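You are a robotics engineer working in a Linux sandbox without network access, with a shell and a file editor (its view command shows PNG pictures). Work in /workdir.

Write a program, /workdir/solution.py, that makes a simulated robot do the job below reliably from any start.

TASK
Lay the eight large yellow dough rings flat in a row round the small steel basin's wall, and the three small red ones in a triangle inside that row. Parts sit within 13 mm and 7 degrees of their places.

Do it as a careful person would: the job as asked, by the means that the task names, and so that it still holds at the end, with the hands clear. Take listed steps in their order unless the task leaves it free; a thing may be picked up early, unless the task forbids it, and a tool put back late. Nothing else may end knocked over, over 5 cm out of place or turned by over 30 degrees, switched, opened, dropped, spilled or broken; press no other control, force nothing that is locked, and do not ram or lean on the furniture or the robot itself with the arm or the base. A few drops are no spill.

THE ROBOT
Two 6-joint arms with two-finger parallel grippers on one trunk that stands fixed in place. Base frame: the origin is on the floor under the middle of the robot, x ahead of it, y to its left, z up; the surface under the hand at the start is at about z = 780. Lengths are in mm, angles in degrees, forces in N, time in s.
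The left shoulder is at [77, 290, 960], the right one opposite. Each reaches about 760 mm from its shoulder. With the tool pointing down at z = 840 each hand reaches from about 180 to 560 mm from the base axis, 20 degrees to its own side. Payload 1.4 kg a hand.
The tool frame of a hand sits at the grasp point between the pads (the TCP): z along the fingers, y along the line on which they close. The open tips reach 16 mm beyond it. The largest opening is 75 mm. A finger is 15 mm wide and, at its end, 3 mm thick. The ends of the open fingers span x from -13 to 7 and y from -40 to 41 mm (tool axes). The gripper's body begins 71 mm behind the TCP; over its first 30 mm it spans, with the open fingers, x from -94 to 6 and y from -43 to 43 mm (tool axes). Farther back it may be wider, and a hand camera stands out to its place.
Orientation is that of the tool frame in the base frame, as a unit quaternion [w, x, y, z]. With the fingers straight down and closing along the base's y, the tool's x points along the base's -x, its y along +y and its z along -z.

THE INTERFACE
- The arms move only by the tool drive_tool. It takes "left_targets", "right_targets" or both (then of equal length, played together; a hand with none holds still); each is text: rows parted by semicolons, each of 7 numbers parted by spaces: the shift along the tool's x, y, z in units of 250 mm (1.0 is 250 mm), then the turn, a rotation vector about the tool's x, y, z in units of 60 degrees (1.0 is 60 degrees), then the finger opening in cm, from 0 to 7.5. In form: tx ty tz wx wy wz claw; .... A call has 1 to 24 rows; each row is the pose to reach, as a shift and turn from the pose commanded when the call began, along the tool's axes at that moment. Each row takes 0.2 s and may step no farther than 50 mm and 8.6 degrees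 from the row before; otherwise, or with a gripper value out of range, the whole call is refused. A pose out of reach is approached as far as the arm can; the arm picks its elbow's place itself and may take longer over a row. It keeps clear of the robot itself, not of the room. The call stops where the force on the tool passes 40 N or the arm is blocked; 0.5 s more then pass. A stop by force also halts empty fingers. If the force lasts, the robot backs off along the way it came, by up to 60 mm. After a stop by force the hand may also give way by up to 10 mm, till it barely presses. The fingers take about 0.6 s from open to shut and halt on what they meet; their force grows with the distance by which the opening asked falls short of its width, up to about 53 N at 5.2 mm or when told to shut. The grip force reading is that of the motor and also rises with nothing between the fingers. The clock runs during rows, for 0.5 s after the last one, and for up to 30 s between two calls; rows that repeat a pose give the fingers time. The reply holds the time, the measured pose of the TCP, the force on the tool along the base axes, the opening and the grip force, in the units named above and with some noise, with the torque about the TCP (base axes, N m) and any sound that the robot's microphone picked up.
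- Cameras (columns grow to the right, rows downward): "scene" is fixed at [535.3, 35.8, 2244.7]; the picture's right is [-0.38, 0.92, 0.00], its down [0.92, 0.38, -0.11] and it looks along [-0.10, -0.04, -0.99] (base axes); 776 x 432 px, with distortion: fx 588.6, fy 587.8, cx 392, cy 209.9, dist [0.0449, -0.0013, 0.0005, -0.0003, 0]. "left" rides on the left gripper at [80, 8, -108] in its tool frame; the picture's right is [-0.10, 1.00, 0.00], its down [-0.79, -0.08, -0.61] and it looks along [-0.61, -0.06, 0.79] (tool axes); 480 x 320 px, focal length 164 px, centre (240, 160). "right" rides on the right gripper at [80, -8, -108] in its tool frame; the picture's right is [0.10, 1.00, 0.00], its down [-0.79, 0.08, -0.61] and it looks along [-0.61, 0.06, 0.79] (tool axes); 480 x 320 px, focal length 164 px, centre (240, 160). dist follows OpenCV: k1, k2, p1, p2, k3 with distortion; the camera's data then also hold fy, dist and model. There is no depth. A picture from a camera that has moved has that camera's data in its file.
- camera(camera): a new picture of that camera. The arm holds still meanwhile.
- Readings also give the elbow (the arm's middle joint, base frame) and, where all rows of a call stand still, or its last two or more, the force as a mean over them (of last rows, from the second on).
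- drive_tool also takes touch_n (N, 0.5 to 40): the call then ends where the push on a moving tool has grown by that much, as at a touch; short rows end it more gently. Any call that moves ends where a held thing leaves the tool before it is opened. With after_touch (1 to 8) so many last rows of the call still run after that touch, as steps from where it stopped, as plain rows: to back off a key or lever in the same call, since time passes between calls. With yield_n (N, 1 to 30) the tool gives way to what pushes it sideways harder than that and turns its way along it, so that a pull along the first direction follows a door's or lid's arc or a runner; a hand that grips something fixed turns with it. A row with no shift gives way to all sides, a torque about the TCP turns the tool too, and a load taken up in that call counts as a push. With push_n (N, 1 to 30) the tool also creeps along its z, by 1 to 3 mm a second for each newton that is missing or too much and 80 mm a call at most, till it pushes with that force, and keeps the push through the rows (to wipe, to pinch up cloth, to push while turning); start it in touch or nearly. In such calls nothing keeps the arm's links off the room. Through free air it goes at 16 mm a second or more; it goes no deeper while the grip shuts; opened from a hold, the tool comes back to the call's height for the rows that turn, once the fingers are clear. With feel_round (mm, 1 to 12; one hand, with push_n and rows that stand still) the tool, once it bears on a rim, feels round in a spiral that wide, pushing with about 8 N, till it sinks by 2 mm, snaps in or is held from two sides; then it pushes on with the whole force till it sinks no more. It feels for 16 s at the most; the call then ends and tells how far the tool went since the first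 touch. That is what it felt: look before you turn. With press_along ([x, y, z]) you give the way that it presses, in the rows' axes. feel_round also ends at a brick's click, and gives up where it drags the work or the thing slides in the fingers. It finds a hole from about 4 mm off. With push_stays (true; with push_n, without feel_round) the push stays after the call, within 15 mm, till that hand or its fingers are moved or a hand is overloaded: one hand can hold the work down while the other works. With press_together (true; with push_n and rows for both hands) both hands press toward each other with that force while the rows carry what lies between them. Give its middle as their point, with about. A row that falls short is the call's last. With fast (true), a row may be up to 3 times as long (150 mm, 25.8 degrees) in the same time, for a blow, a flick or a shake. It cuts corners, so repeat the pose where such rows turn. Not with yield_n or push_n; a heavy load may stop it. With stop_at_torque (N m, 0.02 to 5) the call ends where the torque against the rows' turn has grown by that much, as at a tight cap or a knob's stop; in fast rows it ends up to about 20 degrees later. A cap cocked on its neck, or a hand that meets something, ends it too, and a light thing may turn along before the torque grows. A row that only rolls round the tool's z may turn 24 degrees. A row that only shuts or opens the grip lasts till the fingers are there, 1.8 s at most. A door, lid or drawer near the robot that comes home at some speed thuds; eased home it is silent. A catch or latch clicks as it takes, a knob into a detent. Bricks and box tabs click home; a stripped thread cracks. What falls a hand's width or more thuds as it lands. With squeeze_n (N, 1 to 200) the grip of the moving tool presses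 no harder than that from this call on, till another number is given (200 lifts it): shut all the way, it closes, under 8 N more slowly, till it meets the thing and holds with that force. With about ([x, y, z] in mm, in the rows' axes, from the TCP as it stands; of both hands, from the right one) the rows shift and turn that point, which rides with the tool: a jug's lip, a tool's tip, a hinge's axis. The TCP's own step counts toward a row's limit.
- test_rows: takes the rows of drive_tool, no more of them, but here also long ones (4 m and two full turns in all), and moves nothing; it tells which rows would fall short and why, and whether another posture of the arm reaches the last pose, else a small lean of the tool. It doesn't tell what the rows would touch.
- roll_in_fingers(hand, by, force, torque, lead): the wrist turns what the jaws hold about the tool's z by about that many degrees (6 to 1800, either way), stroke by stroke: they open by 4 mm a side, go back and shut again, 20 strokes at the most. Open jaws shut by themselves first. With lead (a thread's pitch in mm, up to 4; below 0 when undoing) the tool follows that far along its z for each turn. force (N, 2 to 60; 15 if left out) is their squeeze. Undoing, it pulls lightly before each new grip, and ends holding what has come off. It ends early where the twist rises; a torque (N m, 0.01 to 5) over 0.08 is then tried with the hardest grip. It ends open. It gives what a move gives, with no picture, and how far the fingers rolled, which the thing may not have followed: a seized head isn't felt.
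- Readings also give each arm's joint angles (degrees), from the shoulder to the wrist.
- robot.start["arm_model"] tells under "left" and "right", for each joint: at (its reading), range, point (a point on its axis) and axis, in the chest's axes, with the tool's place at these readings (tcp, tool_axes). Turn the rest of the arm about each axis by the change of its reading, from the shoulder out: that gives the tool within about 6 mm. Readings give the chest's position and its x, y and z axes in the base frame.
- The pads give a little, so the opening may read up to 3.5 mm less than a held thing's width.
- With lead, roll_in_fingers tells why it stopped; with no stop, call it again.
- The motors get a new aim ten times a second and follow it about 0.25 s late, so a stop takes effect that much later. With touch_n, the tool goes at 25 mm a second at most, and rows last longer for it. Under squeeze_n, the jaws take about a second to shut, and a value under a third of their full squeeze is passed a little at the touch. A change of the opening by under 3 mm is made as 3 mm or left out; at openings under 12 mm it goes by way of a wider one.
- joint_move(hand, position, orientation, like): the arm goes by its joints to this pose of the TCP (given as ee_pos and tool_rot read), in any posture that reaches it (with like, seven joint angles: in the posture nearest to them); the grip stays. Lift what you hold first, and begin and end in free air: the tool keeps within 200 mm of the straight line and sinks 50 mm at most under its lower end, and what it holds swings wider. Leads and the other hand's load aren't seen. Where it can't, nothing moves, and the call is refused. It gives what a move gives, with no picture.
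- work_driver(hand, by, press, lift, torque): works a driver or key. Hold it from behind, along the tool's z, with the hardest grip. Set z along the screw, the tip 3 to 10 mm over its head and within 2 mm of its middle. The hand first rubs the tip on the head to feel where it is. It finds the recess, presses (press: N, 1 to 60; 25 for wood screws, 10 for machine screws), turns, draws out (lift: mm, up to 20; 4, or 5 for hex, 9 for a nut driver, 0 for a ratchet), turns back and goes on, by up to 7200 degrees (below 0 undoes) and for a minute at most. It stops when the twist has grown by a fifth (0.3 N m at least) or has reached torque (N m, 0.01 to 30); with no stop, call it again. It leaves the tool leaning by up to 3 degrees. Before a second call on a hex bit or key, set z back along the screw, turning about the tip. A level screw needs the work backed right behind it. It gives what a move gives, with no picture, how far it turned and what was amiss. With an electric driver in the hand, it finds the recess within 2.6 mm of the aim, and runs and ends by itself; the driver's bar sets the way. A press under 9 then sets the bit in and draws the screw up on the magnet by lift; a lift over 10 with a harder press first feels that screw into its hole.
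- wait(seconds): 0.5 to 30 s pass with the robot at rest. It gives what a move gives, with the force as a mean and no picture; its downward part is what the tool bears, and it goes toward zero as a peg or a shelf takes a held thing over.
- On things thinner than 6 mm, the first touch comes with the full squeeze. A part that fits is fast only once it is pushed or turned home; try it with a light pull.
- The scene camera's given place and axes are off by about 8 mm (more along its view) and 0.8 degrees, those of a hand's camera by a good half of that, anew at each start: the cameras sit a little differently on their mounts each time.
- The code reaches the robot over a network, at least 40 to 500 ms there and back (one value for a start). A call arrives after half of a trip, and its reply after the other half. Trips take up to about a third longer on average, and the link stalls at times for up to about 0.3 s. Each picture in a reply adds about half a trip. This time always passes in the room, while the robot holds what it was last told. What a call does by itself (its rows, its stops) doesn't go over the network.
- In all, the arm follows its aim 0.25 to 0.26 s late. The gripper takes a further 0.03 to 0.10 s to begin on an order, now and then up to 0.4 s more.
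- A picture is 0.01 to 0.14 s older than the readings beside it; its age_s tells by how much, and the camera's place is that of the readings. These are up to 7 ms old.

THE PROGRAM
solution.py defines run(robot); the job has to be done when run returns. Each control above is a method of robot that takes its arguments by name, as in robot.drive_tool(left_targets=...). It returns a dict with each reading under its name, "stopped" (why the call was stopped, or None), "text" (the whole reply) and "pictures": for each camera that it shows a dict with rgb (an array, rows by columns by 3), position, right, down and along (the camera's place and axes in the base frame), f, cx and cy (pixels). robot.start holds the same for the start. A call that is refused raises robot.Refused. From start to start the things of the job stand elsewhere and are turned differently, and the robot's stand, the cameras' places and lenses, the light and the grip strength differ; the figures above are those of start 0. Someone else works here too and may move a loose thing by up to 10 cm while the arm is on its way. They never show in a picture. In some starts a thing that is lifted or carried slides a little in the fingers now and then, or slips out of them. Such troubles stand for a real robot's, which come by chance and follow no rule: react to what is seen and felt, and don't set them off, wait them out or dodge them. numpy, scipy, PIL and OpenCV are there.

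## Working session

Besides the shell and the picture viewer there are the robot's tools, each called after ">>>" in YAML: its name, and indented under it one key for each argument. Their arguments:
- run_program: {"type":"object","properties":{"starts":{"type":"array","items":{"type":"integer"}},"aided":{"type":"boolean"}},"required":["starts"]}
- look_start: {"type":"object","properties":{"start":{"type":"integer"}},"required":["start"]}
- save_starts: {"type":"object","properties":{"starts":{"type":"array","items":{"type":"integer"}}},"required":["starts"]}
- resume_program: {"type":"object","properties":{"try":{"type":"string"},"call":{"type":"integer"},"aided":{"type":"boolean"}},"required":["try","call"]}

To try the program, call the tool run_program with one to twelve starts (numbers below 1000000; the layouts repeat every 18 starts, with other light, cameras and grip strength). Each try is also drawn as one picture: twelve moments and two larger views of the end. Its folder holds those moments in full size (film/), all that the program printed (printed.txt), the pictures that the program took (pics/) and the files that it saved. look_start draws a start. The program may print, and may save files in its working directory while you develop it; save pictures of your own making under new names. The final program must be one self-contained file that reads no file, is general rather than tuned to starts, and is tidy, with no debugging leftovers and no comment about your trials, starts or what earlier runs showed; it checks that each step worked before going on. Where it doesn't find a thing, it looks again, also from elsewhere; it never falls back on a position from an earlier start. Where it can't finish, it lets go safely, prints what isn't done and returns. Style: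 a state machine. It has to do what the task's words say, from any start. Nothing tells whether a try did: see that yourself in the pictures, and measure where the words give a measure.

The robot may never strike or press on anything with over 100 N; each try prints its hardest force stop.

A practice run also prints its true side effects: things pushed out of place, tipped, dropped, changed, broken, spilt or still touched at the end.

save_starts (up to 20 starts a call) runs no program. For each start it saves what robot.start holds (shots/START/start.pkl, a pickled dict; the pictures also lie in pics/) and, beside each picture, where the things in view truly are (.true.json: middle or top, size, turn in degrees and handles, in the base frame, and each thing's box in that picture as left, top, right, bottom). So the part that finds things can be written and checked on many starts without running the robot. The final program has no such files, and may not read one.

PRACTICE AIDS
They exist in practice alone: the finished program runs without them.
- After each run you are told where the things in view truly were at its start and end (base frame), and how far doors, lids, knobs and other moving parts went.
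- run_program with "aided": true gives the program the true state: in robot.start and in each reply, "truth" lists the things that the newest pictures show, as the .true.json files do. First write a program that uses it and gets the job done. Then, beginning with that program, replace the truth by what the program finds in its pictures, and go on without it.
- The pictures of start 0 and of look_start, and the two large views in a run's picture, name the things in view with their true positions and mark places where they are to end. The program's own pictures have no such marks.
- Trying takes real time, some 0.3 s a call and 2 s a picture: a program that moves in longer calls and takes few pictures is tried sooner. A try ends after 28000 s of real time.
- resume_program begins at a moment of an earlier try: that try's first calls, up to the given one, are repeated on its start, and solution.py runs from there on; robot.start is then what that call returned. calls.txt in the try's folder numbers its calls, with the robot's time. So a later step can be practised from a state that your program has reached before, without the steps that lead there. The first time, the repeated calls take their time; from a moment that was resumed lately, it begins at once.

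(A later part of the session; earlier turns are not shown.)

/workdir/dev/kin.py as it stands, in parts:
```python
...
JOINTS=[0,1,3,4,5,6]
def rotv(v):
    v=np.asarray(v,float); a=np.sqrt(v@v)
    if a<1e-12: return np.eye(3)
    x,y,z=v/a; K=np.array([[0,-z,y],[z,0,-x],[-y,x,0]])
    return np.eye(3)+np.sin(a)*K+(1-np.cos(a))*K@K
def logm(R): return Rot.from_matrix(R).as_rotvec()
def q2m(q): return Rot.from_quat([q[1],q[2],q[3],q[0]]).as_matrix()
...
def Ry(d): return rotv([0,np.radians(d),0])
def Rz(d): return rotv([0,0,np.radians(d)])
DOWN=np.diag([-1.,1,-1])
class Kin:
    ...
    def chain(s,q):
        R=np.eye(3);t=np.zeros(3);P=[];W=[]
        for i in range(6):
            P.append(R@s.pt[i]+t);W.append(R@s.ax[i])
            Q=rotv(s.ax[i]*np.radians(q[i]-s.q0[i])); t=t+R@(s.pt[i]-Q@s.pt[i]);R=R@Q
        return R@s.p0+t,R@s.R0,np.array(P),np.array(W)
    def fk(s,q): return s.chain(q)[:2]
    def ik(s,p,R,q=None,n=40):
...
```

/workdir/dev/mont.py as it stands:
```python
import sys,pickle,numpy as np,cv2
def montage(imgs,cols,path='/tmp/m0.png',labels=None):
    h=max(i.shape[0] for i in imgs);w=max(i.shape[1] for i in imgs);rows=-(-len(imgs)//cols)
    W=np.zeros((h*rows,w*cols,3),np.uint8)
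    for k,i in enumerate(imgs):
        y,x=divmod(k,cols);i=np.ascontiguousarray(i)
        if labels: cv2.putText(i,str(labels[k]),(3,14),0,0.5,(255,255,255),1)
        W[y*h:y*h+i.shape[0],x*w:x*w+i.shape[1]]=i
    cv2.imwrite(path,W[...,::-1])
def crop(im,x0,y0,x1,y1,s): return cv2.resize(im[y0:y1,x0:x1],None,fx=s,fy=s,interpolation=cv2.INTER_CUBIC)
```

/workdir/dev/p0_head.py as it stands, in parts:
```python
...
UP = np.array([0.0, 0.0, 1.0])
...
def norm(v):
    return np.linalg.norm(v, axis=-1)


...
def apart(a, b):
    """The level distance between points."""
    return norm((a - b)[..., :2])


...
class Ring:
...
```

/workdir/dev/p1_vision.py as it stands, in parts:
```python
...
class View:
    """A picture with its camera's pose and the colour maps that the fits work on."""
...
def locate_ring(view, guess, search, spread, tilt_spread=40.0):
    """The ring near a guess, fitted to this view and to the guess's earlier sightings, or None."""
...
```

```bash
cd /workdir/dev; cat > arm1.py <<'E'
class Arm:
    def __init__(s,robot,side,log):
        s.robot=robot;s.side=side;s.K=Kin(robot.start,side);s.log=log
        s.read(robot.start);s.cmd=s.q.copy();s.grip=75.
        s.d=np.array([0.28,1.4,0.8,1.1,0.85,0.8]);s.b=np.array([0,-.15,-.1,0,0,0])
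    def read(s,r):
        s.r=r;s.p=np.array(r[s.side+'_ee_pos']);s.Rm=q2m(r[s.side+'_tool_rot'])
        s.q=np.array(r[s.side+'_joint angles'])[JOINTS];s.width=r[s.side+'_gripper_width'];s.force=r[s.side+'_gripper_force']
        pp,_,P,W=s.K.chain(s.q);J=np.cross(W,pp-P).T*np.pi/180
        s.q=s.q+J.T@np.linalg.solve(J@J.T+16*np.eye(3),s.p-pp)
    def call(s,name,tag=None,**k):
        r=getattr(s.robot,name)(**k);s.log.append((name,tag,k,r))
        if r['stopped']: print(name,r['stopped'])
        if s.side+'_ee_pos' in r: s.read(r)
        return r
    def send(s,Q,grip=None,**k):
        if grip is not None: s.grip=grip
        for i in range(0,len(Q),24):
            p0,R0=s.K.fk(s.cmd);rows=[]
            for q in Q[i:i+24]:
                p,R=s.K.fk(q);rows.append(' '.join('%.6f'%v for v in np.r_[R0.T@(p-p0)/250,logm(R0.T@R)*3/np.pi,s.grip/10]))
            r=s.call('drive_tool',q,**{s.side+'_targets':';'.join(rows)},**k);s.cmd=np.array(q)
        return r
    def ori(s,p,tilt,roll):
        az=np.degrees(np.arctan2(p[1]-s.K.pt[0][1],p[0]-s.K.pt[0][0]))
        return Rz(az)@Ry(-tilt)@DOWN@Rz(roll)
    def move(s,p,R,step=30,hold=2,grip=None,dead=0.08,learn=True,**k):
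        p=np.array(p,float);p0,R0=s.K.fk(s.q);w=logm(R@R0.T)
        n=int(max(1,np.ceil(np.linalg.norm(p-p0)/step),np.ceil(np.degrees(np.linalg.norm(w))/6)))
        path=[s.q]
        for i in range(1,n+1):
            q,e=s.K.ik(p0+(p-p0)*i/n,rotv(w*i/n)@R0,path[-1]);path.append(q)
        if e>1: print('ik fail',p,e);return
        Q=[];ref=s.q.copy();c=s.cmd.copy();dr=np.zeros(6);q0=s.q.copy()
        for q in path[1:]:
            go=abs(q-ref)>dead;dr=np.where(go,np.sign(q-ref),dr)
            lag=s.b+dr*s.d
            if not Q:
                pre=np.where(go,s.q+lag,c);Q.append(pre)
            c=np.where(go,q+lag,c);ref=np.where(go,q,ref);Q.append(c)
        R_=[];last=s.cmd
        for c in Q:
            a,A=s.K.fk(last);b,B=s.K.fk(c);m=int(max(1,np.ceil(np.linalg.norm(a-b)/46),np.ceil(np.degrees(np.linalg.norm(logm(A.T@B)))/8)))
            R_+=[last+(c-last)*(i+1)/m for i in range(m)];last=c
        s.send(R_+[c]*hold,grip,**k)
        if learn and n<4: s.b+=0.5*abs(dr)*np.clip(path[-1]-s.q,-1,1)
        return s.p-p
E
cat > exp4.py <<'E'
def run(robot):
    np.set_printoptions(precision=1,suppress=True,linewidth=160)
    log=[];L=Arm(robot,'left',log);Rr=Arm(robot,'right',log)
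    f=open('out.txt','w')
    def P(*a): print(*a,file=f,flush=True)
    def pic(a,tag):
        r=a.call('camera',tag,camera=a.side);return View(r['pictures'][a.side]),r
    def near(r,c):
        T=[t for t in r['truth'] if 'dough ring' in t['name']]
        if not T: return None
        t=min(T,key=lambda t:norm(np.array(t['centre'])-c));return t['centre'],t['tilt']
    try:
        for a,sg in ((Rr,-1),(L,1)):
            p=np.array([300,sg*420.,1000]);a.move(p,a.ori(p,0,0))
        r=L.call('camera','scene',camera='scene');T=r['truth']
        Y=[t for t in T if 'yellow dough ring' in t['name']]
        a=L
        def st(tag,t0): P('   ',tag,'dt %.1f'%(a.r['clock']-t0),a.width,a.force)
        def G(g,n=1,**k):
            t0=a.r['clock'];a.send([a.cmd]*n,g,**k);st('grip %s x%d %s'%(g,n,k),t0)
        def W(n=2):
            for _ in range(n):
                t0=a.r['clock'];a.call('wait',seconds=1);st('wait',t0)
        for t,mode in zip(Y,'ABCDEFGH'):
            kind='yellow';c=np.array(t['centre']);R=a.ori(c,12,0);ring=Ring(kind,c.copy());P('RING',mode,c)
            off=0 if mode in 'DEH' else 1;op=70 if mode in 'DE' else 4 if mode=='H' else 26
            def tcp(ring,h): return ring.centre+R[:,1]*ring.radius*off+UP*(h-5)-R@np.array([3,0,16.])
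            for h in (60,35,14,0):
                e=a.move(tcp(ring,h),R,grip=op,hold=3,learn=h>0,squeeze_n=200)
                if h in(60,0): continue
                v,r=pic(a,'pick%d'%h);g=locate_ring(v,Ring(kind,ring.centre),12,(10,10,10))
                if g is not None: ring=g
            P(e);k={}
            if mode=='A': k=dict(squeeze_n=3);G(0,**k);pic(a,mode+'1');W()
            if mode=='B': G(0,squeeze_n=2);W();pic(a,mode+'1');G(a.width-0.5);W()
            if mode=='C': G(0,8,squeeze_n=1);pic(a,mode+'1');W()
            if mode=='D': G(0,squeeze_n=3);pic(a,mode+'1');W()
            if mode=='E': G(0,squeeze_n=1.5);pic(a,mode+'1');W()
            if mode=='F': G(14);G(10.7);pic(a,mode+'1');W()
            if mode=='G': G(9,squeeze_n=2);pic(a,mode+'1');W()
            if mode=='H': G(22);G(25.1);pic(a,mode+'0');G(28.2);pic(a,mode+'1');W()
            t0=a.r['clock'];a.move(a.p+[0,0,30],R,**k);st('lift',t0);v,r=pic(a,mode+'lift');P(near(r,c+[0,0,30]))
            t0=a.r['clock'];a.move(a.p+[0,0,-28],R,learn=False,**k);st('down',t0)
            G(op,2);a.move(a.p+[0,0,50],R);v,r=pic(a,mode+'after');P(near(r,c))
    finally:
        pickle.dump((robot.start,log),open('log.pkl','wb'))
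E
cat p0_head.py p1_vision.py kin.py arm1.py exp4.py > ../solution.py
```

```text
(no output)
```

>>> run_program:
  starts: [5]
  aided: true

```text
start 5: the program ran to its end; ended at 213 s after 138 calls; force stops 0; side effects: rg yellow broken; rg yellow broken; picture: runs/007_start5/film.png
truly, at the start (base frame, mm): small steel basin middle [455.0, -65.0, 799.0], turned -87.0 degrees; large yellow dough ring middle [394.0, 383.0, 797.0], turned -168.0 degrees; large yellow dough ring middle [394.0, 299.0, 797.0], turned -133.0 degrees; large yellow dough ring middle [402.0, 215.0, 797.0], turned -160.0 degrees; large yellow dough ring middle [391.0, 114.0, 797.0], turned 30.0 degrees; large yellow dough ring middle [477.0, 389.0, 797.0], turned 94.0 degrees; large yellow dough ring middle [485.0, 302.0, 797.0], turned -162.0 degrees; large yellow dough ring middle [489.0, 215.0, 797.0], turned -10.0 degrees; large yellow dough ring middle [517.0, 127.0, 797.0], turned 8.0 degrees; small red dough ring middle [421.0, -356.0, 797.0], turned 94.0 degrees; small red dough ring middle [410.0, -463.0, 797.0], turned -58.0 degrees; small red dough ring middle [352.0, -506.0, 797.0], turned -42.0 degrees; narrow pastry board middle [426.0, -409.0, 786.0], turned -114.0 degrees; wide pastry board middle [441.0, 257.0, 786.0], turned -87.0 degrees
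truly, at the end (base frame, mm): small steel basin middle [455.0, -65.0, 799.0], turned -87.0 degrees; large yellow dough ring middle [396.0, 382.0, 797.0], turned -152.0 degrees; large yellow dough ring middle [399.0, 298.0, 797.0], turned -121.0 degrees; large yellow dough ring middle [407.0, 213.0, 797.0], turned -148.0 degrees; large yellow dough ring middle [391.0, 111.0, 797.0], turned 29.0 degrees; large yellow dough ring middle [476.0, 385.0, 797.0], turned 93.0 degrees; large yellow dough ring middle [492.0, 302.0, 797.0], turned -153.0 degrees; large yellow dough ring middle [496.0, 215.0, 797.0], turned 4.0 degrees; large yellow dough ring middle [522.0, 129.0, 797.0], turned 4.0 degrees; small red dough ring middle [421.0, -356.0, 797.0], turned 94.0 degrees; small red dough ring middle [410.0, -463.0, 797.0], turned -58.0 degrees; small red dough ring middle [352.0, -506.0, 797.0], turned -42.0 degrees; wide pastry board middle [441.0, 257.0, 786.0], turned -87.0 degrees; narrow pastry board middle [426.0, -409.0, 786.0], turned -114.0 degrees; striped board middle [722.0, 309.0, 788.0], turned -73.0 degrees; dough scrap middle [776.0, 34.0, 794.0]
truly, parts that move: hanging ring turns from -1 (shut) to 100 (open) degrees: -0.4 at the start, -0.4 to -0.4 on the way, -0.4 at the end
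```

```bash
cd /workdir/dev; cat ../runs/007_start5/out.txt; python3 - <<'E'
from mont import *
st,L=pickle.load(open('/workdir/runs/007_start5/log.pkl','rb'))
P=[(t,list(r['pictures'].values())[0]['rgb']) for n,t,k,r in L if n=='camera' and t[0] in 'ABCDEFGH' and t!='H0']
montage([crop(i,180,85,300,195,2) for t,i in P],6,labels=[t for t,_ in P])
E
```

```text
RING A [394. 383. 797.]
[-2.9 -0.1  1.7]
    grip 0 x1 {'squeeze_n': 3} dt 2.0 11.2 2.7
    wait dt 2.4 11.1 2.1
    wait dt 1.8 11.1 1.4
    lift dt 1.9 6.9 35.5
([399.0, 383.0, 827.0], 1)
    down dt 2.6 6.4 5.4
    grip 26 x2 {} dt 1.4 26.3 0.1
([396.0, 382.0, 797.0], 0)
RING B [394. 299. 797.]
[-2.  -0.5  0.6]
    grip 0 x1 {'squeeze_n': 2} dt 2.0 11.7 1.6
    wait dt 1.9 11.6 1.8
    wait dt 1.8 11.6 2.0
    grip 11.1 x1 {} dt 2.9 11.4 1.3
    wait dt 1.8 11.4 0.9
    wait dt 1.8 11.4 0.6
    lift dt 1.9 11.4 1.2
([401.0, 297.0, 827.0], 0)
    down dt 2.1 11.4 0.5
    grip 26 x2 {} dt 1.4 26.4 0.0
([399.0, 298.0, 797.0], 0)
RING C [402. 215. 797.]
[1.  0.3 1. ]
    grip 0 x8 {'squeeze_n': 1} dt 7.2 17.6 0.6
    wait dt 2.4 13.7 1.0
    wait dt 1.9 13.7 0.9
    lift dt 1.8 7.5 24.5
([409.0, 213.0, 826.0], 1)
    down dt 2.3 6.5 5.3
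    grip 26 x2 {} dt 1.4 25.5 0.1
([407.0, 213.0, 797.0], 0)
RING D [391. 114. 797.]
[-0.2  0.5  2.2]
    grip 0 x1 {'squeeze_n': 3} dt 2.2 49.9 7.7
    wait dt 2.3 48.8 2.1
    wait dt 1.9 48.8 1.9
    lift dt 2.3 44.5 4.4
([389.0, 112.0, 822.0], 4)
    down dt 2.1 44.5 4.3
    grip 70 x2 {} dt 1.5 69.5 0.1
([390.0, 111.0, 797.0], 0)
RING E [477. 389. 797.]
[-0.9 -0.5  0.9]
    grip 0 x1 {'squeeze_n': 1.5} dt 2.2 51.5 0.9
    wait dt 2.4 51.5 1.0
    wait dt 1.8 51.5 1.3
    lift dt 1.9 47.8 1.8
([476.0, 385.0, 822.0], 1)
    down dt 2.2 47.8 1.7
    grip 70 x2 {} dt 1.4 69.8 0.1
([476.0, 385.0, 797.0], 0)
RING F [485. 302. 797.]
[3.1 0.9 7.3]
    grip 14 x1 {} dt 1.3 14.2 0.0
    grip 10.7 x1 {} dt 1.5 10.4 0.9
    wait dt 2.3 10.4 0.8
    wait dt 1.9 10.4 1.2
    lift dt 1.6 10.1 0.0
([489.0, 302.0, 797.0], 0)
    down dt 2.2 10.1 0.5
    grip 26 x2 {} dt 1.4 26.3 0.2
([491.0, 302.0, 797.0], 0)
RING G [489. 215. 797.]
[ 1.5 -0.2  2.8]
    grip 9 x1 {'squeeze_n': 2} dt 2.1 10.8 2.4
    wait dt 2.3 10.5 1.2
    wait dt 1.9 10.5 1.4
    lift dt 1.8 10.5 1.6
([496.0, 214.0, 823.0], 1)
    down dt 2.2 10.5 1.6
    grip 26 x2 {} dt 1.4 25.5 0.0
([496.0, 215.0, 797.0], 0)
RING H [517. 127. 797.]
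[-1.9  0.8  1.4]
    grip 22 x1 {} dt 1.3 21.8 0.0
    grip 25.1 x1 {} dt 1.5 22.4 0.1
    grip 28.2 x1 {} dt 6.4 22.8 0.0
    wait dt 2.3 22.8 0.0
    wait dt 1.9 22.8 0.0
    lift dt 1.8 22.8 0.1
([519.0, 130.0, 821.0], 7)
    down dt 2.2 22.9 0.0
    grip 4 x2 {} dt 1.6 4.2 0.0
([522.0, 129.0, 797.0], 0)
```

View /tmp/m0.png

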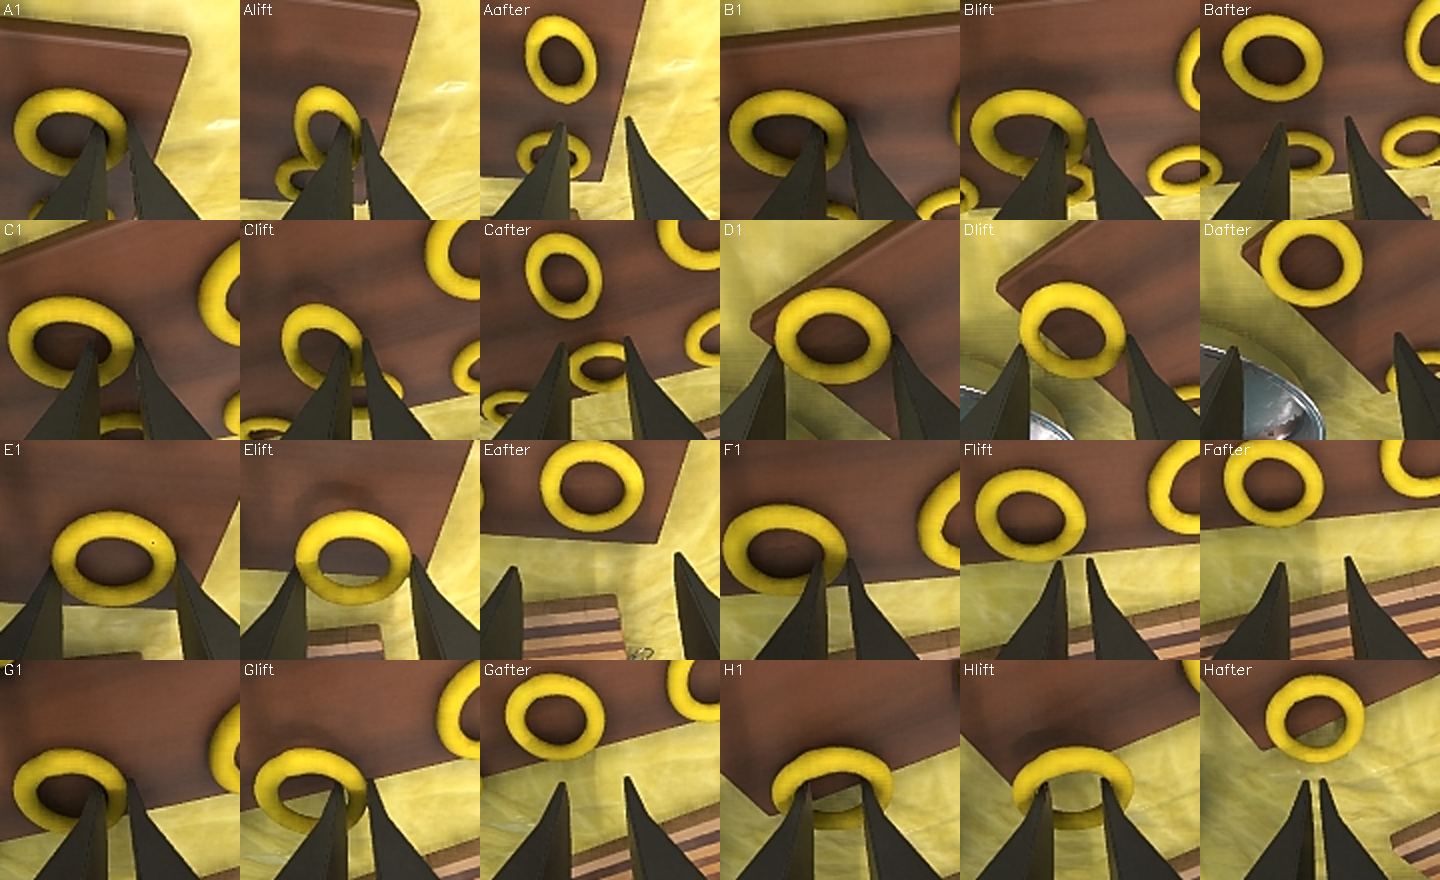

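```bash
cd /workdir/dev; cat > exp5.py <<'E'
def run(robot):
    np.set_printoptions(precision=1,suppress=True,linewidth=160)
    log=[];L=Arm(robot,'left',log);Rr=Arm(robot,'right',log)
    f=open('out.txt','w')
    def P(*a): print(*a,file=f,flush=True)
    def pic(a,tag):
        r=a.call('camera',tag,camera=a.side);return View(r['pictures'][a.side]),r
    def near(r,c):
        T=[t for t in r['truth'] if 'dough ring' in t['name']]
        if not T: return None
        t=min(T,key=lambda t:norm(np.array(t['centre'])-c));return t['centre'],t['tilt']
    try:
        for a,sg in ((Rr,-1),(L,1)):
            p=np.array([300,sg*420.,1000]);a.move(p,a.ori(p,0,0))
        r=L.call('camera','scene',camera='scene');T=r['truth']
        Y=[t for t in T if 'yellow dough ring' in t['name']]+[t for t in T if 'red dough ring' in t['name']]
        first=abs(Y[0]['centre'][0]-394)+abs(Y[0]['centre'][1]-383)<4
        modes=[(10.5,200),(10,200),(9.5,200),(9,200),(8.5,200),(8,200),(7.5,200),(7,200),(10.5,200),(10,200),(9,200)] if first else [(10,2),(9.5,2),(9,2),(8.5,2),(8,2),(9,4),(9.5,4),(9,3),(10,2),(9.5,3),(9,2)]
        for t,(g0,sq) in zip(Y,modes):
            kind='yellow' if 'yellow' in t['name'] else 'red';a=L if kind=='yellow' else Rr
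            c=np.array(t['centre']);R=a.ori(c,np.clip((apart(c,a.K.pt[0])-400)/5,3,30),0);ring=Ring(kind,c.copy());out=[]
            def tcp(ring,h): return ring.centre+R[:,1]*ring.radius+UP*(h-5)-R@np.array([3,0,16.])
            for h in (60,35,14,0):
                e=a.move(tcp(ring,h),R,grip=25,hold=3,learn=h>0,squeeze_n=200)
                if h==60: continue
                if h==0:
                    if norm(e)>2.5: e=a.move(tcp(ring,h),R,hold=3,learn=False)
                    continue
                v,r=pic(a,'pick%d'%h);g=locate_ring(v,Ring(kind,ring.centre),20,(10,10,10))
                if g is not None: ring=g
            def st(t0): out.append('%.1fs %.1f/%.1f'%(a.r['clock']-t0,a.width,a.force))
            t0=a.r['clock'];a.send([a.cmd],g0,squeeze_n=sq);st(t0);p0=a.p.copy()
            t0=a.r['clock'];a.move(p0+[0,0,30],R);st(t0)
            t0=a.r['clock'];a.move(p0+[-40,40,40],R@Rz(40));st(t0)
            t0=a.r['clock'];a.move(p0+[0,0,30],R);st(t0)
            v,r=pic(a,'lift %s %s'%(g0,sq));n1=near(r,c+[0,0,30])
            t0=a.r['clock'];a.move(p0+[0,0,2],R,learn=False);st(t0)
            a.send([a.cmd],20);a.move(a.p+[0,0,50],R);v,r=pic(a,'after');P(kind,g0,sq,e,out,n1,near(r,c))
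    finally:
        pickle.dump((robot.start,log),open('log.pkl','wb'))
E
cat p0_head.py p1_vision.py kin.py arm1.py exp5.py > ../solution.py; python3 - <<'E'
import json
for s in range(18):
    T=json.load(open(f'/workdir/shots/{s}/pics/000_scene.true.json'))['things']
    print(s,[t['centre'][:2] for t in T if 'small steel' in t['name']],[t['tilt'] for t in T if 'dough ring' in t['name']],max(t['centre'][0] for t in T if 'dough ring' in t['name']))
E
```

```text
0 [[547.0, -106.0]] [0, 24, 24, 0, 0, 0, 0, 0, 0, 0, 0] 507.0
1 [[638.0, -56.0]] [0, 0, 0, 17, 0, 0, 0, 0, 32, 0, 0] 572.0
2 [[559.0, -148.0]] [19, 0, 0, 0, 30, 27, 0, 0, 37, 0, 0] 562.0
3 [[439.0, -159.0]] [0, 28, 0, 0, 0, 0, 0, 20, 0, 0, 0] 484.0
4 [[390.0, -143.0]] [23, 0, 0, 0, 20, 22, 0, 29, 47, 46, 0] 404.0
5 [[455.0, -65.0]] [0, 0, 0, 0, 0, 0, 0, 0, 0, 0, 0] 517.0
6 [[376.0, -44.0]] [0, 0, 0, 22, 21, 0, 0, 26, 25, 0, 0] 405.0
7 [[466.0, -108.0]] [0, 0, 20, 0, 0, 0, 0, 20, 24, 0, 30] 443.0
8 [[565.0, -131.0]] [0, 0, 0, 0, 28, 0, 0, 0, 0, 0, 39] 552.0
9 [[552.0, -143.0]] [0, 0, 0, 0, 0, 0, 0, 0, 0, 0, 0] 561.0
10 [[501.0, -150.0]] [0, 0, 0, 0, 18, 24, 0, 0, 0, 0, 0] 552.0
11 [[492.0, -59.0]] [0, 0, 0, 19, 0, 0, 0, 0, 0, 0, 27] 547.0
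12 [[577.0, -163.0]] [0, 0, 0, 0, 0, 0, 0, 0, 0, 0, 0] 594.0
13 [[398.0, -1.0]] [0, 0, 0, 0, 0, 0, 0, 0, 37, 32, 0] 467.0
14 [[449.0, -52.0]] [18, 0, 0, 0, 24, 0, 0, 0, 0, 36, 40] 467.0
15 [[497.0, -150.0]] [18, 0, 0, 0, 0, 0, 0, 0, 0, 0, 35] 497.0
16 [[460.0, -150.0]] [0, 25, 0, 0, 20, 0, 0, 26, 0, 31, 28] 502.0
17 [[360.0, -150.0]] [0, 0, 25, 0, 21, 0, 0, 0, 37, 0, 0] 384.0
```

>>> run_program:
  starts: [5,13]
  aided: true

```text
start 5: the program ran to its end; ended at 285 s after 175 calls; force stops 1, the hardest at 40 N; side effects: rg yellow broken; rg yellow broken; rg yellow broken; rg yellow broken; picture: runs/008_start5/film.png
truly, at the start (base frame, mm): small steel basin middle [455.0, -65.0, 799.0], turned -87.0 degrees; large yellow dough ring middle [394.0, 383.0, 797.0], turned -168.0 degrees; large yellow dough ring middle [394.0, 299.0, 797.0], turned -133.0 degrees; large yellow dough ring middle [402.0, 215.0, 797.0], turned -160.0 degrees; large yellow dough ring middle [391.0, 114.0, 797.0], turned 30.0 degrees; large yellow dough ring middle [477.0, 389.0, 797.0], turned 94.0 degrees; large yellow dough ring middle [485.0, 302.0, 797.0], turned -162.0 degrees; large yellow dough ring middle [489.0, 215.0, 797.0], turned -10.0 degrees; large yellow dough ring middle [517.0, 127.0, 797.0], turned 8.0 degrees; small red dough ring middle [421.0, -356.0, 797.0], turned 94.0 degrees; small red dough ring middle [410.0, -463.0, 797.0], turned -58.0 degrees; small red dough ring middle [352.0, -506.0, 797.0], turned -42.0 degrees; narrow pastry board middle [426.0, -409.0, 786.0], turned -114.0 degrees; wide pastry board middle [441.0, 257.0, 786.0], turned -87.0 degrees
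truly, at the end (base frame, mm): small steel basin middle [455.0, -65.0, 799.0], turned -87.0 degrees; large yellow dough ring middle [397.0, 380.0, 797.0], turned -150.0 degrees; large yellow dough ring middle [396.0, 302.0, 797.0], turned -116.0 degrees; large yellow dough ring middle [404.0, 219.0, 797.0], turned -146.0 degrees; large yellow dough ring middle [393.0, 113.0, 796.0], turned 35.0 degrees; large yellow dough ring middle [487.0, 392.0, 797.0], turned 104.0 degrees; large yellow dough ring middle [484.0, 309.0, 797.0], turned -149.0 degrees; large yellow dough ring middle [488.0, 209.0, 797.0], turned 7.0 degrees; large yellow dough ring middle [511.0, 129.0, 797.0], turned 14.0 degrees; small red dough ring middle [430.0, -351.0, 796.0], turned 95.0 degrees; small red dough ring middle [421.0, -455.0, 797.0], turned -57.0 degrees; small red dough ring middle [314.0, -467.0, 784.0], turned -26.0 degrees; narrow pastry board middle [434.0, -401.0, 786.0], turned -113.0 degrees; wide pastry board middle [443.0, 254.0, 786.0], turned -87.0 degrees; striped board middle [722.0, 309.0, 788.0], turned -73.0 degrees; dough scrap middle [776.0, 34.0, 794.0]
truly, parts that move: hanging ring turns from -1 (shut) to 100 (open) degrees: -0.4 at the start, -0.4 to -0.4 on the way, -0.4 at the end; kitchen scale tare button slides from 0 (shut) to 2 (open) mm: -0 at the start, -0 to -0 on the way, -0 at the end
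drive_tool stopped in row 4 (left hand): the held thing left the tool; the commanded pose is now the measured one
drive_tool stopped in row 5 (left hand): the held thing left the tool; the commanded pose is now the measured one
drive_tool stopped in row 2 (left hand): the held thing left the tool; the commanded pose is now the measured one
drive_tool stopped in row 4 (left hand): the force on the tool passed its limit at 40 N (the readings are from after the stop); the commanded pose is now the measured one
drive_tool stopped in row 3 (left hand): the held thing left the tool; the commanded pose is now the measured one
drive_tool stopped in row 3 (left hand): the held thing left the tool; the commanded pose is now the measured one
drive_tool stopped in row 4 (right hand): the held thing left the tool; the commanded pose is now the measured one
drive_tool stopped in row 4 (right hand): the held thing left the tool; the commanded pose is now the measured one

start 13: the program ran to its end; ended at 254 s after 178 calls; force stops 1, the hardest at 40 N; side effects: rg yellow broken; rg yellow broken; rg yellow broken; rg yellow broken; picture: runs/008_start13/film.png
truly, at the start (base frame, mm): small steel basin middle [398.0, -1.0, 799.0], turned 91.0 degrees; large yellow dough ring middle [305.0, 456.0, 797.0], turned 91.0 degrees; large yellow dough ring middle [297.0, 370.0, 797.0], turned 66.0 degrees; large yellow dough ring middle [345.0, 289.0, 797.0], turned -158.0 degrees; large yellow dough ring middle [349.0, 200.0, 797.0], turned 15.0 degrees; large yellow dough ring middle [397.0, 497.0, 797.0], turned -47.0 degrees; large yellow dough ring middle [445.0, 384.0, 797.0], turned -50.0 degrees; large yellow dough ring middle [454.0, 294.0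, 797.0], turned -167.0 degrees; large yellow dough ring middle [467.0, 212.0, 797.0], turned 82.0 degrees; small red dough ring middle [415.0, -195.0, 793.0], turned 146.0 degrees; small red dough ring middle [400.0, -262.0, 793.0], turned 152.0 degrees; small red dough ring middle [362.0, -327.0, 797.0], turned 157.0 degrees; wide pastry board middle [382.0, 332.0, 786.0], turned -85.0 degrees; narrow pastry board middle [343.0, -269.0, 786.0], turned -105.0 degrees; striped board middle [672.0, 409.0, 788.0], turned -73.0 degrees
truly, at the end (base frame, mm): small steel basin middle [398.0, -1.0, 799.0], turned 91.0 degrees; large yellow dough ring middle [293.0, 441.0, 785.0], turned 105.0 degrees; large yellow dough ring middle [308.0, 350.0, 793.0], turned 56.0 degrees; large yellow dough ring middle [369.0, 196.0, 797.0], turned 23.0 degrees; large yellow dough ring middle [436.0, 489.0, 797.0], turned -53.0 degrees; large yellow dough ring middle [480.0, 376.0, 797.0], turned -46.0 degrees; large yellow dough ring middle [478.0, 284.0, 796.0], turned -164.0 degrees; large yellow dough ring middle [470.0, 214.0, 797.0], turned 75.0 degrees; small red dough ring middle [421.0, -186.0, 792.0], turned 129.0 degrees; small red dough ring middle [404.0, -247.0, 793.0], turned 136.0 degrees; small red dough ring middle [393.0, -308.0, 791.0], turned 144.0 degrees; narrow pastry board middle [343.0, -267.0, 786.0], turned -104.0 degrees; wide pastry board middle [406.0, 327.0, 786.0], turned -91.0 degrees; striped board middle [672.0, 409.0, 788.0], turned -73.0 degrees; dough scrap middle [726.0, 133.0, 794.0]; dough strand middle [710.0, 405.0, 798.0]
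truly, parts that move: kitchen scale tare button slides from 0 (shut) to 2 (open) mm: -0 at the start, -0 to -0 on the way, -0 at the end; hanging ring turns from -1 (shut) to 100 (open) degrees: -0.4 at the start, -0.4 to -0.4 on the way, -0.4 at the end
drive_tool stopped in row 1 (left hand): the held thing left the tool; the commanded pose is now the measured one
drive_tool stopped in row 3 (left hand): the force on the tool passed its limit at 40 N (the readings are from after the stop); the commanded pose is now the measured one
drive_tool stopped in row 1 (left hand): the held thing left the tool; the commanded pose is now the measured one
drive_tool stopped in row 4 (left hand): the held thing left the tool; the commanded pose is now the measured one
drive_tool stopped in row 7 (left hand): the held thing left the tool; the commanded pose is now the measured one
drive_tool stopped in row 4 (right hand): the held thing left the tool; the commanded pose is now the measured one
```

```bash
cd /workdir/dev; cat ../runs/008_start5/out.txt ../runs/008_start13/out.txt; python3 - <<'E'
from mont import *
P=[]
for s in (5,13):
    st,L=pickle.load(open(f'/workdir/runs/008_start{s}/log.pkl','rb'))
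    Q=[(t,list(r['pictures'].values())[0]['rgb']) for n,t,k,r in L if n=='camera' and t[:4] in('lift','afte')]
    P+=Q[::2]+Q[1::2]
montage([crop(i,178,80,262,185,1.6) for t,i in P],11,labels=[t[5:] for t,_ in P])
E
```

```text
yellow 10.5 200 [-1.5 -0.6  1.4] ['1.2s 11.1/2.9', '1.7s 10.9/1.9', '2.8s 10.9/1.9', '2.8s 10.9/1.4', '2.2s 10.9/1.8'] ([401.0, 384.0, 826.0], 1) ([395.0, 383.0, 797.0], 0)
yellow 10 200 [ 0.4 -0.7  1.1] ['1.2s 10.9/5.5', '1.7s 10.4/3.3', '2.8s 10.4/2.9', '2.9s 10.4/3.3', '2.2s 10.4/3.6'] ([400.0, 305.0, 824.0], 1) ([394.0, 304.0, 797.0], 0)
yellow 9.5 200 [1.5 2.2 1.6] ['1.2s 10.1/7.2', '1.8s 9.6/4.1', '2.8s 9.6/4.2', '2.9s 9.5/4.0', '2.1s 9.8/4.5'] ([408.0, 220.0, 813.0], 2) ([403.0, 221.0, 797.0], 0)
yellow 9 200 [ 0.9  0.3 -0.6] ['1.3s 10.7/7.0', '1.9s 9.8/0.0', '2.8s 8.8/0.0', '2.9s 8.8/0.1', '2.2s 8.8/0.5'] ([394.0, 115.0, 797.0], 1) ([391.0, 115.0, 796.0], 1)
yellow 8.5 200 [1.7 3.6 0.6] ['1.2s 9.5/8.7', '1.9s 9.1/7.3', '2.9s 9.0/6.8', '2.8s 9.0/7.0', '2.2s 9.0/6.5'] ([484.0, 395.0, 829.0], 1) ([486.0, 394.0, 797.0], 0)
yellow 8 200 [ 0.9 -0.8  1.6] ['1.2s 9.6/18.7', '1.2s 8.1/2.1', '2.9s 8.1/2.2', '3.1s 8.1/2.3', '2.1s 7.9/1.6'] ([482.0, 312.0, 798.0], 2) ([482.0, 312.0, 797.0], 1)
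yellow 7.5 200 [-0.8 -1.2  0.2] ['1.3s 8.8/20.1', '1.5s 7.8/0.0', '2.8s 7.8/0.1', '2.9s 7.8/0.0', '2.1s 7.7/0.1'] ([487.0, 215.0, 797.0], 1) ([486.0, 211.0, 797.0], 1)
yellow 7 200 [-10.6  -0.5   1. ] ['1.3s 8.7/20.1', '2.0s 7.2/0.0', '2.9s 4.3/26.0', '3.5s 7.3/0.0', '2.1s 7.2/0.0'] ([508.0, 133.0, 797.0], 0) ([511.0, 129.0, 797.0], 0)
red 10.5 200 [ 1.2 -4.6  9.7] ['1.2s 10.1/0.7', '1.9s 10.1/0.1', '2.8s 10.1/0.1', '2.9s 10.1/0.1', '2.1s 10.1/0.2'] ([423.0, -356.0, 796.0], 0) ([424.0, -357.0, 796.0], 0)
red 10 200 [ 1.1  1.4 11.8] ['1.3s 10.1/0.7', '1.8s 9.9/0.0', '2.9s 9.9/0.1', '2.9s 9.9/0.1', '2.4s 9.9/0.1'] ([412.0, -462.0, 797.0], 0) ([412.0, -462.0, 797.0], 0)
red 9 200 [ 1.4 -9.5  4.7] ['1.2s 10.3/11.5', '1.7s 8.5/1.5', '2.9s 9.2/5.1', '2.2s 9.1/5.6', '3.5s 9.1/4.6'] ([335.0, -476.0, 813.0], 91) ([314.0, -467.0, 784.0], 178)
yellow 10 2 [1.1 1.  1.4] ['1.6s 10.0/35.4', '0.6s 10.0/2.9', '2.6s 10.4/5.0', '2.9s 10.2/3.4', '1.4s 10.4/5.4'] ([298.0, 462.0, 791.0], 6) ([297.0, 459.0, 785.0], 0)
yellow 9.5 2 [-13.   -6.6  -8.2] ['5.5s 16.2/3.2', '1.9s 12.4/0.6', '2.6s 8.0/0.0', '2.6s 8.0/0.1', '1.2s 8.0/0.2'] ([317.0, 361.0, 796.0], 33) ([309.0, 350.0, 793.0], 23)
yellow 9 2 [ 7.1 -0.8  6.9] ['2.3s 9.6/0.1', '1.5s 9.6/0.0', '2.6s 9.6/0.1', '2.6s 9.6/0.1', '1.5s 9.6/0.1'] ([364.0, 289.0, 797.0], 0) ([364.0, 289.0, 797.0], 0)
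yellow 8.5 2 [ 2.6 -1.2  2.4] ['2.1s 12.0/2.4', '1.6s 9.0/1.8', '2.6s 9.0/1.7', '2.6s 9.0/1.6', '1.7s 9.0/1.6'] ([368.0, 197.0, 833.0], 0) ([369.0, 196.0, 797.0], 1)
yellow 8 2 [-2.7 -2.4 -0.3] ['2.3s 8.4/0.1', '1.5s 8.4/0.1', '2.6s 8.4/0.0', '2.6s 8.4/0.0', '1.5s 8.4/0.0'] ([437.0, 489.0, 797.0], 0) ([437.0, 489.0, 797.0], 0)
yellow 9 4 [1.7 1.2 2.1] ['1.5s 10.4/5.9', '1.4s 10.0/3.4', '2.6s 10.0/3.3', '2.6s 10.0/3.8', '1.6s 10.0/3.7'] ([478.0, 378.0, 830.0], 1) ([480.0, 376.0, 797.0], 0)
yellow 9.5 4 [ 1.5 -1.4  1. ] ['1.6s 10.6/4.7', '1.7s 9.6/3.2', '2.6s 10.0/0.1', '2.6s 10.0/0.1', '1.5s 10.0/0.1'] ([478.0, 285.0, 797.0], 1) ([478.0, 284.0, 796.0], 1)
yellow 9 3 [ 2.6 -0.2  1.8] ['1.6s 10.8/3.6', '1.5s 10.4/1.8', '2.6s 10.4/2.0', '2.6s 9.6/0.2', '1.9s 9.6/0.0'] ([470.0, 214.0, 797.0], 0) ([470.0, 214.0, 797.0], 0)
red 10 2 [ 8.1 -0.7 12.7] ['2.0s 12.6/2.1', '1.3s 8.8/0.1', '2.6s 8.8/0.2', '2.6s 8.8/0.1', '1.5s 9.2/2.3'] ([418.0, -188.0, 793.0], 35) ([419.0, -187.0, 793.0], 31)
red 9.5 3 [-4.2 -2.3 16.6] ['2.3s 10.4/29.7', '1.4s 10.4/4.4', '2.6s 10.4/4.2', '2.6s 10.4/4.5', '1.6s 10.2/3.8'] ([401.0, -247.0, 820.0], 39) ([402.0, -248.0, 793.0], 33)
red 9 2 [ 0.1 -1.   7.3] ['5.5s 14.2/3.0', '1.9s 9.4/0.1', '2.6s 9.4/0.1', '2.6s 9.4/0.1', '1.4s 9.2/0.1'] ([393.0, -308.0, 791.0], 25) ([393.0, -308.0, 791.0], 25)
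```

View /tmp/m0.png

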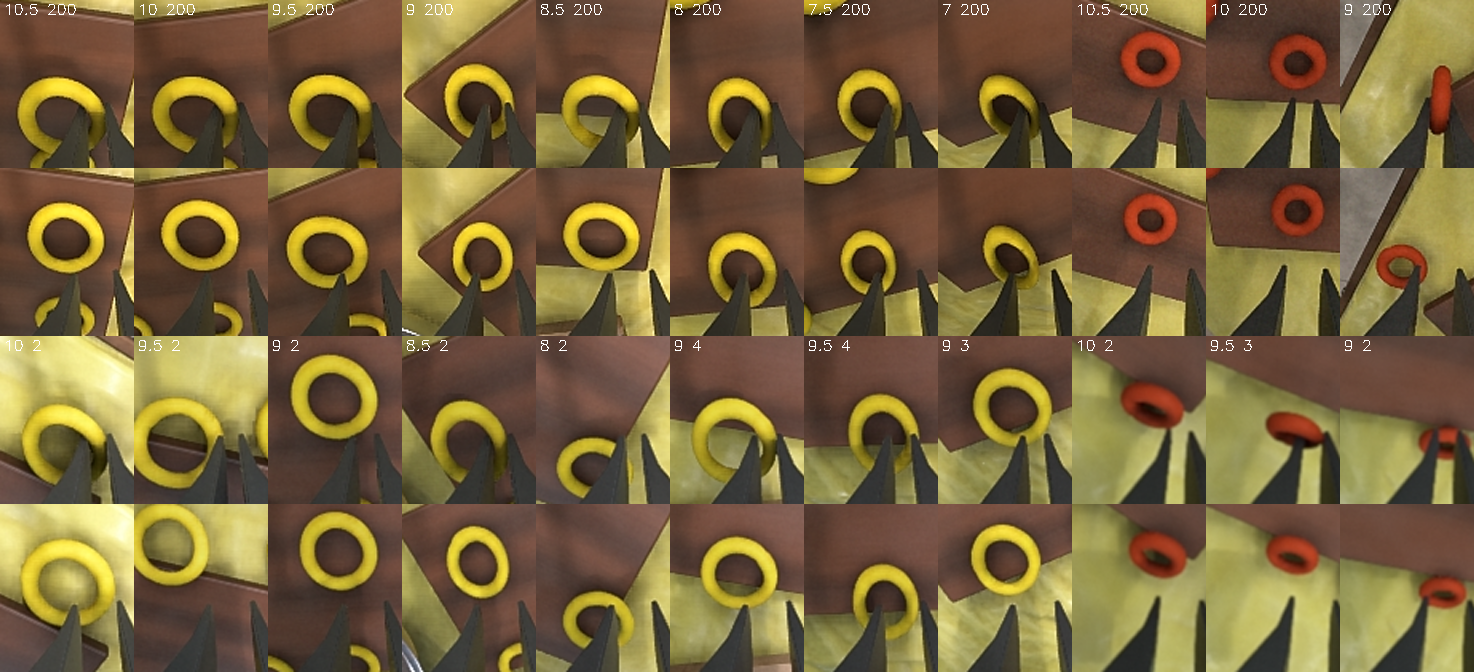

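```bash
cd /workdir/dev; python3 - <<'E'
exec(open('kin.py').read())
np.set_printoptions(precision=2,suppress=True,linewidth=170)
import collections
for run in ('006_start5','007_start5','008_start5','008_start13'):
    st,L=pickle.load(open(f'/workdir/runs/{run}/log.pkl','rb'));std=set(st.keys())|{'truth'}
    c=collections.Counter(x for n,t,k,r in L for x in r if x not in std and 'mean force' not in x and 'allow' not in x);print(run,dict(c))
st,L=pickle.load(open(f'/workdir/runs/007_start5/log.pkl','rb'))
side='left';q=np.array(st[side+'_joint angles'])[JOINTS]
for i,(n,t,k,r) in enumerate(L):
    if n=='drive_tool' and side+'_targets' in k:
        q1=np.array(r[side+'_joint angles'])[JOINTS]
        if abs(q1-q).max()>0.5 and i>40: print(i,int(q1[2]),' '.join('%5.1f/%5.2f'%(a,b) for a,b in zip(q1-q,t-q1)))
        q=q1
E
python3 - <<'E'
import sys;sys.path.insert(0,'/workdir/dev')
from mont import *
st,L=pickle.load(open('/workdir/runs/006_start5/log.pkl','rb'))
P=[(t,list(r['pictures'].values())[0]['rgb']) for n,t,k,r in L if n=='camera' and t=='finger']
montage([crop(P[i][1],110,120,370,320,2) for i in (0,2,4,5,7,9)],3)
E
```

```text
006_start5 {'taken': 56, 'right hand out of reach, approached as far as the arm can': 1}
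007_start5 {'taken': 42}
008_start5 {'taken': 45, 'stopped in row 4 (left hand)': 2, 'stopped in row 5 (left hand)': 1, 'stopped in row 2 (left hand)': 1, 'stops so far': 57, 'stopped in row 3 (left hand)': 2, 'stopped in row 4 (right hand)': 2}
008_start13 {'taken': 45, 'stopped in row 1 (left hand)': 2, 'stops so far': 110, 'stopped in row 3 (left hand)': 1, 'stopped in row 4 (left hand)': 1, 'stopped in row 7 (left hand)': 1, 'stopped in row 4 (right hand)': 1}
41 109   0.3/ 0.30   3.2/ 0.76   1.1/ 0.79  -4.3/-1.10   0.3/ 0.85   0.8/ 0.64
43 110   0.1/ 0.39   1.0/ 0.97   1.2/ 1.05  -2.4/-1.51  -0.3/-0.60   0.1/ 0.54
48 108   0.2/ 0.25  -3.7/-1.47  -2.7/-1.08   6.3/ 1.15   0.7/ 0.73   0.0/ 0.44
50 110  -0.2/-0.21   3.4/ 1.14   2.5/ 0.29  -5.2/-1.17  -0.3/-0.80  -0.3/-0.75
52 105  -0.1/-0.11  -6.0/-1.09  -5.0/-0.87  10.1/ 1.12   0.0/-0.80   0.0/-0.75
54 98  18.7/ 0.16   4.7/ 1.53  -7.7/-1.32   4.0/ 1.04   0.8/ 0.66   3.1/ 0.71
55 100  -0.2/-0.20   2.5/ 1.10   2.8/ 0.50  -4.9/-1.35  -0.3/-0.67   0.1/ 0.61
57 101   0.3/ 0.26   2.8/ 1.13   0.7/ 0.71  -4.3/-1.21   0.3/ 0.85   0.0/ 0.61
59 102   0.0/ 0.26   1.4/ 1.37   0.8/ 0.99  -2.1/-1.81   0.0/ 0.85   0.0/ 0.79
64 99   0.0/ 0.49  -2.9/-1.60  -2.8/-1.15   6.0/ 1.09   0.5/ 0.78   0.0/ 0.39
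66 102   0.1/ 0.39   2.8/ 1.18   2.3/ 0.96  -5.2/-1.54  -0.3/-0.70  -0.4/-0.70
68 96  -0.1/ 0.49  -4.9/-1.27  -5.6/-0.83  10.1/ 1.10   0.3/ 0.82   0.1/ 1.00
70 81 -41.9/ 0.04   8.6/ 1.19 -14.9/-0.55   6.8/ 0.98   0.2/ 0.54  -0.3/ 1.05
71 85   0.3/ 0.30   1.7/ 1.14   3.8/ 0.45  -5.3/-0.78  -0.3/-0.86   0.2/ 0.85
73 86   0.5/ 0.28   2.4/ 1.34   0.9/ 0.32  -3.5/-0.67   0.3/ 0.64   0.6/ 0.74
75 87  -0.2/-0.29   1.2/ 1.45   1.0/ 0.37  -2.0/-0.97  -0.3/-0.89  -0.2/-0.88
80 85   0.0/-0.19  -2.4/-1.72  -2.4/-1.59   5.0/ 1.87   0.3/ 0.71   0.1/ 0.84
82 88   0.0/-0.19   2.0/ 1.39   3.0/ 0.27  -5.0/-1.03  -0.1/ 0.81   0.0/ 0.84
84 82   0.0/-0.19  -4.3/-1.27  -5.5/-1.25   9.3/ 1.65   0.2/ 0.61   0.2/ 0.64
86 82   8.9/ 0.01  -0.7/-1.72   0.4/-1.81   1.7/ 1.55  -0.9/-0.88  -3.2/-0.93
87 85  -0.2/-0.51   1.3/ 1.28   2.1/ 0.62  -4.3/-1.27   0.3/ 0.57  -0.1/-0.90
89 86  -0.2/-0.31   3.1/ 1.12   1.5/ 0.38  -4.8/-0.65  -0.4/-0.80   0.1/ 0.71
91 87   0.2/ 0.21   0.4/ 1.81   0.5/ 1.09  -1.3/-1.57   0.3/ 0.72   0.0/ 0.71
97 81   0.1/ 0.01  -0.8/-2.38  -5.2/-0.64   7.4/ 1.15   0.0/ 0.72   0.0/ 0.61
99 84  -0.1/ 0.11   1.8/ 0.90   3.1/ 1.06  -5.1/-1.62   0.0/ 0.72   0.0/ 0.61
101 78   0.0/ 0.01  -4.0/-1.62  -6.1/-0.75   9.6/ 1.20  -0.3/-0.78   0.2/ 0.41
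103 78  11.3/ 0.07   0.2/ 1.44  -0.4/-1.54   0.7/ 1.46   0.1/ 0.84  -0.6/-0.65
104 80   0.0/ 0.07   2.2/ 1.00   2.3/ 0.74  -4.3/-1.15   0.0/ 0.84   0.2/ 0.87
106 82   0.0/ 0.23   2.4/ 1.20   1.3/ 0.59  -3.9/-1.10   0.1/ 0.74   0.2/ 0.86
108 83   0.1/ 0.17   0.8/ 1.40   1.4/ 0.71  -2.6/-0.99   0.0/ 0.74   0.1/ 0.76
113 79   0.0/ 0.17  -1.6/-2.07  -3.9/-0.94   6.2/ 1.23   0.0/ 0.74  -0.1/-0.77
115 83   0.1/ 0.07   1.7/ 1.24   3.4/ 0.47  -5.3/-1.23   0.1/ 0.64  -0.2/-0.57
117 77  -0.3/-0.20  -4.2/-1.52  -5.7/-0.63   9.0/ 1.33  -0.2/-0.80   0.4/ 0.63
119 53  12.6/ 0.07  12.5/ 1.50 -24.1/-0.77  12.4/ 0.83   0.6/ 0.88   2.6/ 0.54
120 57  -0.1/-0.39   0.9/ 1.25   4.3/ 1.04  -5.0/-1.53   0.1/ 0.78  -0.5/-0.56
122 58  -0.1/-0.46   3.1/ 0.90   0.4/ 1.20  -3.6/-1.34  -0.2/-0.75   0.5/ 0.54
124 60  -0.1/-0.36   0.0/ 1.52   2.5/ 0.36  -2.4/-1.30   0.0/-0.75  -0.2/-0.98
125 60  -0.4/ 0.04  -0.1/ 1.62   0.0/ 0.36  -0.1/-1.20   0.1/-0.85  -0.6/-0.38
132 57   0.0/ 0.04  -1.4/-1.97  -2.9/-1.47   4.9/ 1.43   0.0/-0.90   0.0/-0.38
134 61   0.0/ 0.04   0.7/ 1.05   4.1/ 1.41  -5.7/-1.68   0.0/-0.96   0.0/-0.38
136 53   0.2/ 0.08  -1.8/-1.62  -8.9/-0.77  10.9/ 0.96   0.3/ 0.97   0.4/ 0.51
```

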